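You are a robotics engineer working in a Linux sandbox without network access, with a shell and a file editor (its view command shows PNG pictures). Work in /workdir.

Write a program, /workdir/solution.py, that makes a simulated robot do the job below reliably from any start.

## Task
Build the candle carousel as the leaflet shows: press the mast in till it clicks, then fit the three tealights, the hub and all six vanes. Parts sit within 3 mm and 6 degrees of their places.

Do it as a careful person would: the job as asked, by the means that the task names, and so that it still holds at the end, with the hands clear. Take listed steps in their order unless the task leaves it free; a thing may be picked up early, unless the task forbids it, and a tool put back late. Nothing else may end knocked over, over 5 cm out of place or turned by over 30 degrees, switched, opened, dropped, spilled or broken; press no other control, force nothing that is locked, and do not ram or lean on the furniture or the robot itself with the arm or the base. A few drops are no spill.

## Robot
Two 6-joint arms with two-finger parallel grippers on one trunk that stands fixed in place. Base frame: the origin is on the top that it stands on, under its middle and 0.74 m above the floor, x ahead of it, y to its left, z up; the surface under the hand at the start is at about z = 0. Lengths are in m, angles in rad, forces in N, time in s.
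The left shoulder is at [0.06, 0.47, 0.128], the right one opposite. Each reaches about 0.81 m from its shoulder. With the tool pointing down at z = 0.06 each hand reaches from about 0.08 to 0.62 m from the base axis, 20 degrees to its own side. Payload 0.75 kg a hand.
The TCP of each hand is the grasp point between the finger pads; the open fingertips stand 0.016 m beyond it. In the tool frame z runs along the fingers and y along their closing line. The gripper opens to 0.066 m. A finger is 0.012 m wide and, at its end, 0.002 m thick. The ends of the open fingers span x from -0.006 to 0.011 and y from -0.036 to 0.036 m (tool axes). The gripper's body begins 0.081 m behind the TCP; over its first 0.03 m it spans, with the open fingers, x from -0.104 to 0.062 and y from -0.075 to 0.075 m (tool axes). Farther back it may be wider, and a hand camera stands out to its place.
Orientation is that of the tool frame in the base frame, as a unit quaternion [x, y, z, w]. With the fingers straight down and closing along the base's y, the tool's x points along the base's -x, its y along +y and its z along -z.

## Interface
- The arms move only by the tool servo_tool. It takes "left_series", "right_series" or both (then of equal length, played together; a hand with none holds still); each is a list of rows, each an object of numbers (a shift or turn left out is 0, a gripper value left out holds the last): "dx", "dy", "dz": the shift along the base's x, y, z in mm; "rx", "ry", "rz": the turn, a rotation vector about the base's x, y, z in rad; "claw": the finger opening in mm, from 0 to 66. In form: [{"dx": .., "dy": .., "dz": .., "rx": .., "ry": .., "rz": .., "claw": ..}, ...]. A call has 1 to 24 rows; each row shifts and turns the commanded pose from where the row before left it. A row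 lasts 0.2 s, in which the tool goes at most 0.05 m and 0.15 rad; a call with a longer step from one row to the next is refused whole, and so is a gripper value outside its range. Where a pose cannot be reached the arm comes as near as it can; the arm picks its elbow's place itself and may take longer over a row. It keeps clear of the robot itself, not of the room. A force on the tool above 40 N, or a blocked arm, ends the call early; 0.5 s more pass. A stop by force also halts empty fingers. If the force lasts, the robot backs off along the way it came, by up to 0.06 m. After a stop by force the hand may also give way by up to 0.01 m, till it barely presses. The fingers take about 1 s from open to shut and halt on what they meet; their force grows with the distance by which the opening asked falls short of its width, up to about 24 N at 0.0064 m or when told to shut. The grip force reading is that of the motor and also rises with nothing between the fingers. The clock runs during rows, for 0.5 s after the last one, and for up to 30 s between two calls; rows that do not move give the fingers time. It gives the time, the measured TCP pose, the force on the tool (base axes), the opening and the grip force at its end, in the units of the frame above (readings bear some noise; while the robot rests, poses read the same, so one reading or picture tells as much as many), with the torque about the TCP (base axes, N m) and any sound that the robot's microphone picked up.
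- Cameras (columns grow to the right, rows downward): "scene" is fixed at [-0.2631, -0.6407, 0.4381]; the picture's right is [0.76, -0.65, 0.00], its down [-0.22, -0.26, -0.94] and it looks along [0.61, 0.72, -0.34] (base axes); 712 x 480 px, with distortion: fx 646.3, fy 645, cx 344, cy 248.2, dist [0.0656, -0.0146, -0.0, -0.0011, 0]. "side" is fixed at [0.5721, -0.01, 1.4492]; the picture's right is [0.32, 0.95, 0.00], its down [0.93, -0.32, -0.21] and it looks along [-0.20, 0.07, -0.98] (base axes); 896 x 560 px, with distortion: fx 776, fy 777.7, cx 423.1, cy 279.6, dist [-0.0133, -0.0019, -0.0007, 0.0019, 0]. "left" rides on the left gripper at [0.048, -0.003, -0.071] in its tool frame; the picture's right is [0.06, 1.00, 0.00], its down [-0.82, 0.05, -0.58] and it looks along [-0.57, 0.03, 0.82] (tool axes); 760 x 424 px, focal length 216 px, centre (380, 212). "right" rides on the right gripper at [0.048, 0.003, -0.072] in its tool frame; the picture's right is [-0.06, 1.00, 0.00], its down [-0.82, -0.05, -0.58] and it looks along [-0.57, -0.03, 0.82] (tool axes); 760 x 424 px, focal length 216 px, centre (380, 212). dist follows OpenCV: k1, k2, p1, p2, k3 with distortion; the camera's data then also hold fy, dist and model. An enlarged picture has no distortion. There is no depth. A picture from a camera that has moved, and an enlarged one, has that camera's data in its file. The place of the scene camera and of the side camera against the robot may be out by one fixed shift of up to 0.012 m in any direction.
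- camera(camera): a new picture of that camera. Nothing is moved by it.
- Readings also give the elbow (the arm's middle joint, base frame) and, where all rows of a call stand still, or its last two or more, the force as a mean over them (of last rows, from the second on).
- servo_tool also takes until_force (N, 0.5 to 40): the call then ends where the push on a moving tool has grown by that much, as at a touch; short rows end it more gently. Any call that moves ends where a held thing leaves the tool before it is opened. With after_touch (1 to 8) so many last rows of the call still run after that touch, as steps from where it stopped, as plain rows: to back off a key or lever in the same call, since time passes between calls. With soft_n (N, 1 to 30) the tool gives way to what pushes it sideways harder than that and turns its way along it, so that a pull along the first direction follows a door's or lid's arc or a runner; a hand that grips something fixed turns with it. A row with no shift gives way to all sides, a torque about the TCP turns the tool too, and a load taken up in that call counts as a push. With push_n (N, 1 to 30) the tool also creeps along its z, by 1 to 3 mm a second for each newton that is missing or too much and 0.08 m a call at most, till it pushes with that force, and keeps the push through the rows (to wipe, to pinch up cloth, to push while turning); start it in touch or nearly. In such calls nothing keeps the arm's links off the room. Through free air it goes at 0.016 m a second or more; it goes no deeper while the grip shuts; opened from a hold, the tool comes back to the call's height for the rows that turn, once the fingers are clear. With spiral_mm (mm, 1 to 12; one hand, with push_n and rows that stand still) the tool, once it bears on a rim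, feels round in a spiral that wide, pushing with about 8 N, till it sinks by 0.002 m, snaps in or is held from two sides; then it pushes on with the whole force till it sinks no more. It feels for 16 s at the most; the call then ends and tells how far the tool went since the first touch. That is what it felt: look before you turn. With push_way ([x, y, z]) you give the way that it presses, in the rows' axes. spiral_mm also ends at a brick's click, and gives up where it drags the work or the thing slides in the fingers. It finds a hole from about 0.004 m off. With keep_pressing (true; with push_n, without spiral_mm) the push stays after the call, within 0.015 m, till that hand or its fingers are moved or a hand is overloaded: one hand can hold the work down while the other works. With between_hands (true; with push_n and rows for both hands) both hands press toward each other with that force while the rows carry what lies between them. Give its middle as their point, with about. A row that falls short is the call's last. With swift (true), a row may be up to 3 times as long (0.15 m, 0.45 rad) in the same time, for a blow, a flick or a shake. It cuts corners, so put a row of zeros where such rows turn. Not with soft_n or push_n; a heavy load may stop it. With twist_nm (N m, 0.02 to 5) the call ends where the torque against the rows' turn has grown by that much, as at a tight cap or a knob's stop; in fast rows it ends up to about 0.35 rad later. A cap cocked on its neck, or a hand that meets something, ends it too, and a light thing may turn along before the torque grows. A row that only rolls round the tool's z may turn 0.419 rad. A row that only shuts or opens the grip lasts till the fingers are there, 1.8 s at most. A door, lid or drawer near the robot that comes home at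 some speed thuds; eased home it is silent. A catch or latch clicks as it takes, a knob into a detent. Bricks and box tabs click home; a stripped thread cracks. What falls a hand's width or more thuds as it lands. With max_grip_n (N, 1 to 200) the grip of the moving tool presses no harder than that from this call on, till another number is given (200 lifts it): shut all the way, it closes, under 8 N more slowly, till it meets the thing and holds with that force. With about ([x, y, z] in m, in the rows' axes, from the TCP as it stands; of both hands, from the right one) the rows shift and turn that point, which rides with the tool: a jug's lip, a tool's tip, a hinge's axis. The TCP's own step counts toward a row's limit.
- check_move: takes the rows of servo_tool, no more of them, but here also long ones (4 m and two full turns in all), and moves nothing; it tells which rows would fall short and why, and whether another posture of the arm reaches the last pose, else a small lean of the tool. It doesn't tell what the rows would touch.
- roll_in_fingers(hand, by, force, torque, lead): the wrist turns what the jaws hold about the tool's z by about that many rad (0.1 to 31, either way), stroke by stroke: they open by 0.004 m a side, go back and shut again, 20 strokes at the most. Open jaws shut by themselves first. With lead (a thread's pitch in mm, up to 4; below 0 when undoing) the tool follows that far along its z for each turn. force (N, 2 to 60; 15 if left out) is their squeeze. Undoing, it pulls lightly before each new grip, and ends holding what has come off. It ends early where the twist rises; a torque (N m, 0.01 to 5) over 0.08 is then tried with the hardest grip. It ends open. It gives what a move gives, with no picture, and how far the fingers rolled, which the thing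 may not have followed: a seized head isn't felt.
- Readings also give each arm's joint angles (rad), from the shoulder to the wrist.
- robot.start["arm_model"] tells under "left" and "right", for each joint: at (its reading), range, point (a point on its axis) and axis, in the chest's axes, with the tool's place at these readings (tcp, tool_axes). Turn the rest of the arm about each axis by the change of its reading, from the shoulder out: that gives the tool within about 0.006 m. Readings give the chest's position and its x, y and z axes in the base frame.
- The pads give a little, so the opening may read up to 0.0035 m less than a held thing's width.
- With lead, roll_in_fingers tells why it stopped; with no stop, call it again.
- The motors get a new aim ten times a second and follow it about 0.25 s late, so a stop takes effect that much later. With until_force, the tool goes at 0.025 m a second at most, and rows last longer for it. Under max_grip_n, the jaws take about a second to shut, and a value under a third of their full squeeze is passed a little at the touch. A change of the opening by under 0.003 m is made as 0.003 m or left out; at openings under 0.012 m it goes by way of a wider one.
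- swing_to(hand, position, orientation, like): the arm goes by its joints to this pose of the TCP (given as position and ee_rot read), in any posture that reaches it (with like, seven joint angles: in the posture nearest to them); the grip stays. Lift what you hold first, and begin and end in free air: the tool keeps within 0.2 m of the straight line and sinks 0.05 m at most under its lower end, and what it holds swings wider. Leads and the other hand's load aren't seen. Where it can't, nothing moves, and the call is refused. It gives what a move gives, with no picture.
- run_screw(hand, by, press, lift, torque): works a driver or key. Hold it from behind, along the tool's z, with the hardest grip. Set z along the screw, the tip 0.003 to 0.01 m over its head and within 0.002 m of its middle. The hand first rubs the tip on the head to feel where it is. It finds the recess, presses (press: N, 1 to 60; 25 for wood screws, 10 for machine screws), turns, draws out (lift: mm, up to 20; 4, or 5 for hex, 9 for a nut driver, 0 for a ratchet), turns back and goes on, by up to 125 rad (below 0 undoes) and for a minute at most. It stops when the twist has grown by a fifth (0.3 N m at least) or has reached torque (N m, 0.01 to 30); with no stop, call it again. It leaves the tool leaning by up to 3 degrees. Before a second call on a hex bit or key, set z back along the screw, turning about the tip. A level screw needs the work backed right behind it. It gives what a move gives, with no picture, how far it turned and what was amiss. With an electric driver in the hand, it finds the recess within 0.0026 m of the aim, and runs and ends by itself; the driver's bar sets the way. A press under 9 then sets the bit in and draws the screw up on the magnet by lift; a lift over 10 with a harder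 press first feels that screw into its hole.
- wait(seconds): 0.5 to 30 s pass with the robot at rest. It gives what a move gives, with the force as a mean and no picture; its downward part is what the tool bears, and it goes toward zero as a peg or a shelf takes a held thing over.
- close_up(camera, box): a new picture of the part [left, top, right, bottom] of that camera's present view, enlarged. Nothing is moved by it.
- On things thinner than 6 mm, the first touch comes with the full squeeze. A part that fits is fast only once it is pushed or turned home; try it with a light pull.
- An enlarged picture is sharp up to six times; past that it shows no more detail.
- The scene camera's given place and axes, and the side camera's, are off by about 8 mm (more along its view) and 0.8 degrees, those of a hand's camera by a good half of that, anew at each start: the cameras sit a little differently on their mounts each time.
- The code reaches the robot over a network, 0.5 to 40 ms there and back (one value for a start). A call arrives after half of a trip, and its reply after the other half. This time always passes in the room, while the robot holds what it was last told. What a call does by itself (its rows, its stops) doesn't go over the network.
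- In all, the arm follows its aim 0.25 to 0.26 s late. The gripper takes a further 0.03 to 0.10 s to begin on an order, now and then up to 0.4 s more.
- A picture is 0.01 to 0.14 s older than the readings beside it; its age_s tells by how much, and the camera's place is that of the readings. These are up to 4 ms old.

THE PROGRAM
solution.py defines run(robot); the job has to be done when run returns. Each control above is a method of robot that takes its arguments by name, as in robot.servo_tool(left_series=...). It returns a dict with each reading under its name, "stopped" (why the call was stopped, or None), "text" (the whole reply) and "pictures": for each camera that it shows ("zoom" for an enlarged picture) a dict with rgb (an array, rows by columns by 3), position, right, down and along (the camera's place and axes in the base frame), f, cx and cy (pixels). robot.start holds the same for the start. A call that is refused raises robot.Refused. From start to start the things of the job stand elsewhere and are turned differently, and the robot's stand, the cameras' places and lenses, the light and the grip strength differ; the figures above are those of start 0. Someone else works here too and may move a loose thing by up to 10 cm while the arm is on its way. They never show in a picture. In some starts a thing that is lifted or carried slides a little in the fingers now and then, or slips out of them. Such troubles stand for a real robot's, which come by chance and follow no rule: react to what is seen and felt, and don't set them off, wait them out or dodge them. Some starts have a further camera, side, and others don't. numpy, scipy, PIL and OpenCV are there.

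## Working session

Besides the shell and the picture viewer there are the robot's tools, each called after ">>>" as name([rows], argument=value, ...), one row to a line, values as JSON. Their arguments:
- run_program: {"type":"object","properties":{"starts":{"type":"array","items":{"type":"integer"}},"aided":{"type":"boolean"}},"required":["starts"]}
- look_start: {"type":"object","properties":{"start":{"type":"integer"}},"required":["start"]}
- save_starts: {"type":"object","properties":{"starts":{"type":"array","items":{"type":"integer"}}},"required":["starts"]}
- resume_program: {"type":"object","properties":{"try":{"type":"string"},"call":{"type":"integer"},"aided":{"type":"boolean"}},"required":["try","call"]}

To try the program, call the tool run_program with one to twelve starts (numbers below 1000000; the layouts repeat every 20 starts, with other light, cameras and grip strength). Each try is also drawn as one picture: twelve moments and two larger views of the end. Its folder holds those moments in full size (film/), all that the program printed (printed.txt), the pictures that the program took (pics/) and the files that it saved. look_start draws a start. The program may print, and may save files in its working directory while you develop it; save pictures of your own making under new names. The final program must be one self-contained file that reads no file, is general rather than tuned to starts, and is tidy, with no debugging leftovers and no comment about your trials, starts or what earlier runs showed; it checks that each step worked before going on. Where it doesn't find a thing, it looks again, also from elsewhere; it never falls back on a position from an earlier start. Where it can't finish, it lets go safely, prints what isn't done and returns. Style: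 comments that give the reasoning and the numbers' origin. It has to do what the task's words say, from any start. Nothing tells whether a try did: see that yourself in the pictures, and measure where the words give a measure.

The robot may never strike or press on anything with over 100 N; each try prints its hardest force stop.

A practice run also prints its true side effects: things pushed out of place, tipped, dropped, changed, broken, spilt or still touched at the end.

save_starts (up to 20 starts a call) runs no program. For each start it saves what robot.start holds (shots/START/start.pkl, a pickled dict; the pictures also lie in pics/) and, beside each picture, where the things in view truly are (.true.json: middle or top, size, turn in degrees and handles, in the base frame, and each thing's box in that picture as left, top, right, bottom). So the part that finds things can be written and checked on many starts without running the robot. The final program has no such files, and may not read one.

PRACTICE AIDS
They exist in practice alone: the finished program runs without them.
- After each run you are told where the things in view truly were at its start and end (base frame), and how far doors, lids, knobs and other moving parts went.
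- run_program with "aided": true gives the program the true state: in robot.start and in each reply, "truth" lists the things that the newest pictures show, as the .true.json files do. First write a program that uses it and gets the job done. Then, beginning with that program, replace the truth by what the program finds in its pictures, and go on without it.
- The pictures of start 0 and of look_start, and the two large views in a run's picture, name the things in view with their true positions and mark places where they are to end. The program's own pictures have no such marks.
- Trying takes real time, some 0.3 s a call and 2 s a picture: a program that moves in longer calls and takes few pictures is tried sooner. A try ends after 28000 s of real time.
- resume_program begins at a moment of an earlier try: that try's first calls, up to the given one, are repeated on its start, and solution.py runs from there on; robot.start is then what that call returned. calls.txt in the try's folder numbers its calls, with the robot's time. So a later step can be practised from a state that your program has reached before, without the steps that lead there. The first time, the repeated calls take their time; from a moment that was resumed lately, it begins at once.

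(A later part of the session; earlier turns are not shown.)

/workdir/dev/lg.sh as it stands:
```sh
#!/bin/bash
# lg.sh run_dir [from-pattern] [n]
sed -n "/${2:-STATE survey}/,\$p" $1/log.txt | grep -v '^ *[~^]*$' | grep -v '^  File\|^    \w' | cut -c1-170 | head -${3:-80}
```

```bash
cd /workdir; for s in 25 34 30; do echo == $s; dev/lg.sh runs/022_start$s 'STATE hub1' 75 | grep -v 'refit\|rotor' | cut -c1-150 | head -48; done
```

```text
== 25
  89   133 STATE hub1 call 89
  89   133 PLAN vane [ -14.19 -171.45   20.71] r w13 lean21 c0.86 -> MEET(r w13 lean58 c0.86) l w9 lean30 c0.92 on hub yaw -93 spin 0
  93   146    view 13 ERR [-0.3  1.3 -1.1] yaw -0.4 tilt 88.3/89 true [ -14. -172.   21.] 143
  96   150 at grasp [-0.17  0.25 -0.53]
  97   151 shut on 13.0 of 13.4 33.4
 100   153    view 14 ERR [-0.   0.5 -0.7] yaw -0.5 tilt 88.3/89 true [ -14. -172.   53.] 143
 100   153 DELIVER vane r w13 lean-1 c0.00 -> MEET(r w13 lean52 c0.92) l w9 lean30 c0.92 on hub yaw -93 spin 0
 104   171    view 15 ERR [-0.1 -0.8 -0.7] yaw 0.1 tilt 44.3/45 true [-30. 241.  88.] -59
 110   178 at grasp [ 0.   -0.16 -0.12]
 111   179 shut on 7.7 of 8.9 33.1
 115   182    view 16 ERR [ 0.2 -0.4 -1.1] yaw -0.3 tilt 44.5/45 true [-31. 240.  88.] -59
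 115   182 DELIVER vane l w9 lean-1 c0.00 -> l w9 lean30 c0.43 on hub yaw -33 spin 0
 120   200    view 17 ERR [ 0.2 -0.1 -0.6] yaw -0.2 tilt 0.7/1 true [ 41. -36. 197.] -33
 120   200    view 18 ERR [ 0.5  0.1 -0.4] yaw -0.1 tilt 0.9/0 true [-10.   0. 161.] -153
 124   205 lowered to 17.0 [ 0.13 -0.69  0.49] [-0.37  0.08  0.23] [2.3, -8.4, 1.4]
 125   206 lowered to 7.0 [ 0.4  -1.53  4.93] [-0.66 -0.28 -0.43] [2.4, -7.4, 2.3]
 126   208 lowered to 24.0 [-0.75 -0.32 -0.13] [-0.32  0.16 -0.4 ] [0.0, 0.4, -3.2]
 127   208    view 19 ERR [0.2 0.1 0.2] yaw -0.5 tilt 0.7/1 true [ 41. -34. 187.] -33
 127   208    view 20 ERR [ 0.1  0.4 -0. ] yaw -0.9 tilt 0.6/0 true [-10.   0. 161.] -153
 129   210 lowered to 17.0 [0.03 0.47 0.08] [ 0.35 -0.43  0.06] [0.1, 0.3, -3.1]
 130   211 lowered to 7.0 [ 0.36 -0.1   1.52] [ 0.28 -0.83 -0.49] [2.1, -4.8, 2.8]
 131   213 lowered to -1.0 [ 0.39 -0.4   2.25] [-0.17 -0.8  -0.08] [0.2, -0.9, 2.6]
 136   216    view 21 ERR [ 0.8 -0.  -0.7] yaw 0.2 tilt 1.1/1 true [-10.   0. 161.] -154
 139   218    view 22 ERR [ 0.9 -0.2 -0.6] yaw 0.2 tilt 1.1/1 true [-10.   0. 161.] -154
 140   218    view 23 ERR [ 0.8  0.5 -1. ] yaw 0.2 tilt 4.3/4 true [ 41. -35. 160.] -34
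 140   218 sits vane True 3.6173450643959537 4.283528811917167
 142   221    view 24 ERR [ 0.6  0.7 -0.5] yaw 0.2 tilt 4.3/4 true [ 41. -35. 160.] -34
 142   221 sits vane True 3.1074432740635607 4.317367019249591
 142   221 TROUBLE Traceback (most recent call last):
<run_path>.Trouble: the vane doesn't sit in its place
 142   221 STATE vane0 call 142
 142   221 PLAN vane [ 41.66 -34.37 159.84] r w9 lean4 c0.57 -> r w9 lean0 c0.50 on hub yaw -94 spin 0
 146   231    view 25 ERR [-0.1  0.7 -1. ] yaw 0.1 tilt 4.4/4 true [ 41. -35. 160.] -34
 151   237 at grasp [ 0.09 -0.66  0.15]
 152   238 shut on 7.7 of 8.9 32.8
 155   240    view 26 ERR [-0.2 -0.4 -1.1] yaw 0.4 tilt 4.3/4 true [ 41. -35. 196.] -34
 155   240 DELIVER vane r w9 lean-1 c0.00 -> r w9 lean1 c0.39 on hub yaw -94 spin 0
 157   243    view 27 ERR [-0.1  0.3 -0.6] yaw -0.3 tilt 0.9/0 true [-10. -62. 191.] -94
 157   243    view 28 ERR [ -5.   1. -27.] yaw 0.2 tilt 0.0/4 true [ -5.  -1. 188.] 146
 159   245 lowered to 17.0 [ 0.07 -0.06 -0.13] [0.03 0.01 0.1 ] [-0.8, -2.6, -0.4]
 160   247 lowered to 7.0 [-0.44  0.08  0.84] [ 0.01 -0.14  0.09] [5.2, 10.5, 2.3]
 161   248 lowered to -1.0 [-0.37  0.75  3.35] [ 0.56 -0.58  0.16] [5.8, 10.8, 3.7]
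 166   252    view 29 ERR [-0.1 -0.5 -0.9] yaw -0.1 tilt 2.5/2 true [-10.   0. 161.] 145
 169   253    view 30 ERR [-0.1 -0.5 -0.9] yaw -0.1 tilt 2.5/2 true [-10.   0. 161.] 145
 170   253    view 31 ERR [-0.4  0.6 -0.7] yaw -0.1 tilt 5.2/5 true [-15. -62. 159.] -95
 170   253 sits vane True 4.329729682636205 5.175586359504748
 172   256    view 32 ERR [-0.4  0.5 -1. ] yaw -0.0 tilt 5.2/5 true [-15. -62. 159.] -95
 172   256 sits vane True 4.612876469147949 5.1587607355187615
== 34
  92   132 STATE hub1 call 92
  92   132 PLAN vane [  64.81 -121.2    20.66] r w2 lean38 c0.52 -> MEET(r w2 lean62 c0.85) l w9 lean15 c0.63 on hub yaw 142 spin 0
  95   140    view 13 ERR [ 0.1  0.1 -0.9] yaw 0.7 tilt 84.5/87 true [  64. -121.   21.] -4
  99   144 at grasp [-0.28 -1.05  0.31]
 100   145 shut on 0.8 of 1.7 28.0
 103   148    view 14 ERR [-0.4 -0.6 -0.8] yaw 0.3 tilt 83.7/85 true [  63. -120.   53.] -4
 103   148 DELIVER vane r w2 lean-1 c0.00 -> MEET(r w2 lean53 c0.80) l w9 lean30 c0.67 on hub yaw 142 spin 0
 107   161    view 15 ERR [-0.4 -0.  -0.6] yaw 0.2 tilt 71.5/72 true [-31. 291.  86.] -10
 109   163 at grasp [-0.09  0.35  0.07]
 110   165 shut on 7.8 of 8.9 28.2
 114   168    view 16 ERR [-0.3  0.3  0.1] yaw 0.6 tilt 72.0/72 true [-31. 291.  85.] -10
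 114   168 DELIVER vane l w9 lean-1 c0.00 -> l w9 lean30 c0.45 on hub yaw 142 spin 0
 118   180    view 17 ERR [ 0.2  1.1 -0.7] yaw -0.3 tilt 0.3/1 true [-60.  35. 197.] 141
 118   180    view 18 ERR [ 0.2 -0.  -0.5] yaw -0.3 tilt 0.5/0 true [-10.   0. 161.] 82
 119   181 lowered to 17.0 [ 0.15  0.8  -0.2 ] [-0.03 -0.4  -0.09] [0.5, -0.7, 2.3]
 120   183 lowered to 7.0 [-0.18  0.55  1.03] [-0.13 -0.39 -0.13] [0.5, -1.5, 3.5]
 121   184 lowered to -1.0 [-0.64  0.12  0.05] [ 0.33 -0.23 -0.67] [-1.5, 2.8, 1.3]
 126   188    view 19 ERR [-0.1  0.1 -0.2] yaw -0.1 tilt 1.1/1 true [-10.   0. 161.] 82
 129   190    view 20 ERR [-0.   0.3 -0.3] yaw -0.0 tilt 1.2/1 true [-10.   0. 161.] 82
 130   190    view 21 ERR [ 0.1 -0.  -1. ] yaw 0.2 tilt 3.0/4 true [-59.  38. 160.] 142
 130   190 sits vane True 3.6094861190522547 2.993363577655617
 132   194    view 22 ERR [ 0.1 -0.1 -0.6] yaw 0.1 tilt 4.0/4 true [-59.  38. 160.] 142
 132   194 sits vane True 3.251652379847845 3.9690366957650354
 132   194 TROUBLE Traceback (most recent call last):
<run_path>.Trouble: the vane doesn't sit in its place
 132   194 STATE vane0 call 132
 132   194 PLAN vane [-58.91  37.94 159.69] r w9 lean4 c0.54 -> r w9 lean0 c0.47 on hub yaw -98 spin 0
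 135   204    view 23 ERR [-0.  -0.7 -0.5] yaw -0.0 tilt 4.1/4 true [-59.  38. 160.] 142
 140   209 at grasp [ 0.22  0.04 -1.71]
 141   210 shut on 7.8 of 8.9 28.0
 144   213    view 24 ERR [-0.1  0.  -0.3] yaw -0.0 tilt 4.1/4 true [-59.  37. 196.] 142
 144   213 DELIVER vane r w9 lean-1 c0.00 -> r w9 lean1 c0.38 on hub yaw -98 spin 0
 147   222    view 25 ERR [-0.7 -0.4 -0.6] yaw 0.0 tilt 1.1/1 true [-17. -61. 192.] -98
 147   222    view 26 ERR [ -1.   0. -28.] yaw -15.0 tilt 0.0/4 true [ -9.   0. 189.] -158
 147   222 TROUBLE Traceback (most recent call last):
<run_path>.Trouble: the hub has turned
 148   222    view 27 ERR [-0.7 -0.4 -0.6] yaw 0.1 tilt 1.2/1 true [-17. -61. 192.] -98
 148   222 STATE vane0 call 148
 148   222 DELIVER vane r w9 lean-1 c0.00 -> r w9 lean1 c0.37 on hub yaw -173 spin 0
 151   233    view 28 ERR [-0.8 -0.1 -1.4] yaw 0.3 tilt 0.8/1 true [-70.  -8. 192.] -174
 151   233    view 29 ERR [ -1.   1. -28.] yaw 1.0 tilt 0.0/4 true [ -9.  -1. 189.] 126
 152   234 lowered to 17.0 [-0.48  0.21  0.2 ] [-0.14 -0.22  0.15] [4.1, 7.9, 2.3]
 153   236 lowered to 7.0 [-0.22 -0.25  0.78] [-0.02 -0.33  0.28] [4.3, 8.5, 2.2]
 154   237 lowered to -1.0 [-0.37  0.18  1.45] [-0.03 -0.56  0.2 ] [0.2, 0.9, 3.4]
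 159   240    view 30 ERR [-0.5 -0.1 -0.9] yaw 0.1 tilt 2.1/2 true [-10.   0. 161.] 127
 162   242    view 31 ERR [-0.4 -0.1 -0.9] yaw 0.1 tilt 2.1/2 true [-10.   0. 161.] 127
 163   242    view 32 ERR [-0.5  0.2 -1.7] yaw 0.1 tilt 4.6/4 true [-71.  -8. 160.] -173
 163   242 sits vane True 4.367713329957349 4.6302054660977605
== 30
  87   128 STATE hub1 call 87
  87   128 PLAN vane [ -88.47 -113.89   19.38] r w2 lean43 c0.95 -> MEET(r w2 lean63 c0.84) l w9 lean15 c0.55 on hub yaw 96 spin 0
  90   138    view 13 ERR [-0.9  0.4 -0. ] yaw 0.4 tilt 79.5/80 true [ -89. -114.   19.] -18
  93   142 at grasp [0.58 0.23 1.31]
  94   143 shut on 0.8999999999999999 of 1.7 32.7
  97   145    view 14 ERR [-0.7  0.7 -1. ] yaw 0.9 tilt 77.9/79 true [ -89. -113.   54.] -18
  97   145 DELIVER vane r w2 lean-1 c0.00 -> MEET(r w2 lean87 c0.71) l w9 lean15 c0.55 on hub yaw 96 spin 0
 100   154    view 15 ERR [-0.1 -0.5 -0.3] yaw 0.7 tilt 53.5/53 true [ -30. -143.   81.] -8
 104   158 at grasp [ 0.27 -0.34  1.04]
 105   160 shut on 7.8 of 8.9 33.0
 109   163    view 16 ERR [ 0.1 -0.5 -0. ] yaw -0.4 tilt 52.8/53 true [ -31. -143.   79.] -8
 109   163 DELIVER vane l w9 lean-1 c0.00 -> l w9 lean14 c0.40 on hub yaw 156 spin 0
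 112   174    view 17 ERR [-0.1  0.4 -0.6] yaw -0.1 tilt 0.8/1 true [-66.  24. 191.] 156
 112   174    view 18 ERR [ 0.3 -0.1 -0.6] yaw -0.5 tilt 0.2/0 true [-10.   0. 161.] -24
 113   175 lowered to 17.0 [ 0.76  0.25 -0.13] [-0.24  0.59  0.29] [5.7, -9.2, 1.7]
 114   176 lowered to 7.0 [0.39 0.82 3.72] [-0.26  0.25 -0.12] [5.5, -6.7, 2.4]
 115   178 lowered to -1.0 [-0.36 -1.17  0.78] [-0.43  0.18 -0.14] [1.3, -1.0, 5.2]
 120   181    view 19 ERR [-0.4 -0.1 -0.4] yaw -0.0 tilt 2.0/2 true [-10.   0. 161.] -22
 123   183    view 20 ERR [-0.2  0.4 -0. ] yaw -0.0 tilt 2.0/2 true [-10.   0. 161.] -22
 124   183    view 21 ERR [-0.4  0.7 -0.1] yaw -0.3 tilt 4.5/5 true [-67.  23. 159.] 158
 124   183 sits vane True 3.7296857157781473 4.515671166411362
 126   188    view 22 ERR [ 0.8 -0.5  1.6] yaw -0.0 tilt 6.0/5 true [-67.  23. 159.] 158
 126   188 sits vane True 2.2800519218204593 6.045732764098595
 126   188 TROUBLE Traceback (most recent call last):
<run_path>.Trouble: the vane doesn't sit in its place
 126   188 STATE vane0 call 126
 126   188 PLAN vane [-66.27  22.53 160.92] l w9 lean6 c0.47 -> l w9 lean0 c0.55 on hub yaw 98 spin 0
 129   198    view 23 ERR [0.3 0.1 0.9] yaw -0.3 tilt 5.8/5 true [-67.  23. 159.] 158
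 132   202 at grasp [-0.57 -0.34  1.11]
 133   203 shut on 7.8 of 8.9 32.7
 136   205    view 24 ERR [0.3 0.3 0.4] yaw -0.0 tilt 5.1/5 true [-67.  23. 192.] 158
 136   205 DELIVER vane l w9 lean-1 c0.00 -> l w9 lean1 c0.43 on hub yaw 158 spin 0
 138   207    view 25 ERR [-0.1  0.1  0.1] yaw 0.0 tilt 0.3/1 true [-68.  23. 194.] 158
 138   207    view 26 ERR [  1.   0. -29.] yaw -0.0 tilt 0.0/4 true [-11.   0. 190.] -22
 141   210 lowered to 17.0 [-0.41 -0.33  1.42] [-0.31  0.19  0.11] [5.2, -7.5, 1.0]
 142   212 lowered to 7.0 [ 0.52 -0.13  0.05] [-0.28  0.16 -0.02] [7.7, -11.0, 4.3]
 143   213 lowered to -1.0 [0.63 0.71 0.66] [-0.06  0.11  0.37] [6.1, -10.1, 3.0]
 148   217    view 27 ERR [-0.3  0.2 -0.9] yaw -1.0 tilt 0.9/2 true [-10.   0. 161.] -24
 151   218    view 28 ERR [-0.7  0.3 -0.5] yaw 0.3 tilt 1.5/2 true [-10.   0. 161.] -24
 152   218    view 29 ERR [-0.1  0.  -0.2] yaw 0.4 tilt 4.3/4 true [-67.  25. 159.] 156
 152   218 sits vane True 3.8795061862269153 4.323860111739115
 154   223    view 30 ERR [ 0.3 -0.2  0.3] yaw 0.4 tilt 4.4/4 true [-67.  25. 159.] 156
 154   223 sits vane True 3.2933704603256784 4.434010470760785
 154   223 TROUBLE Traceback (most recent call last):
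<run_path>.Trouble: the vane doesn't sit in its place
 154   223 STATE vane0 call 154
 154   223 PLAN vane [-66.78  24.86 159.65] l w9 lean4 c0.55 -> l w9 lean0 c0.55 on hub yaw 96 spin 0
 156   227    view 31 ERR [ 0.3 -0.   0.2] yaw 0.3 tilt 4.6/4 true [-67.  25. 159.] 156
```

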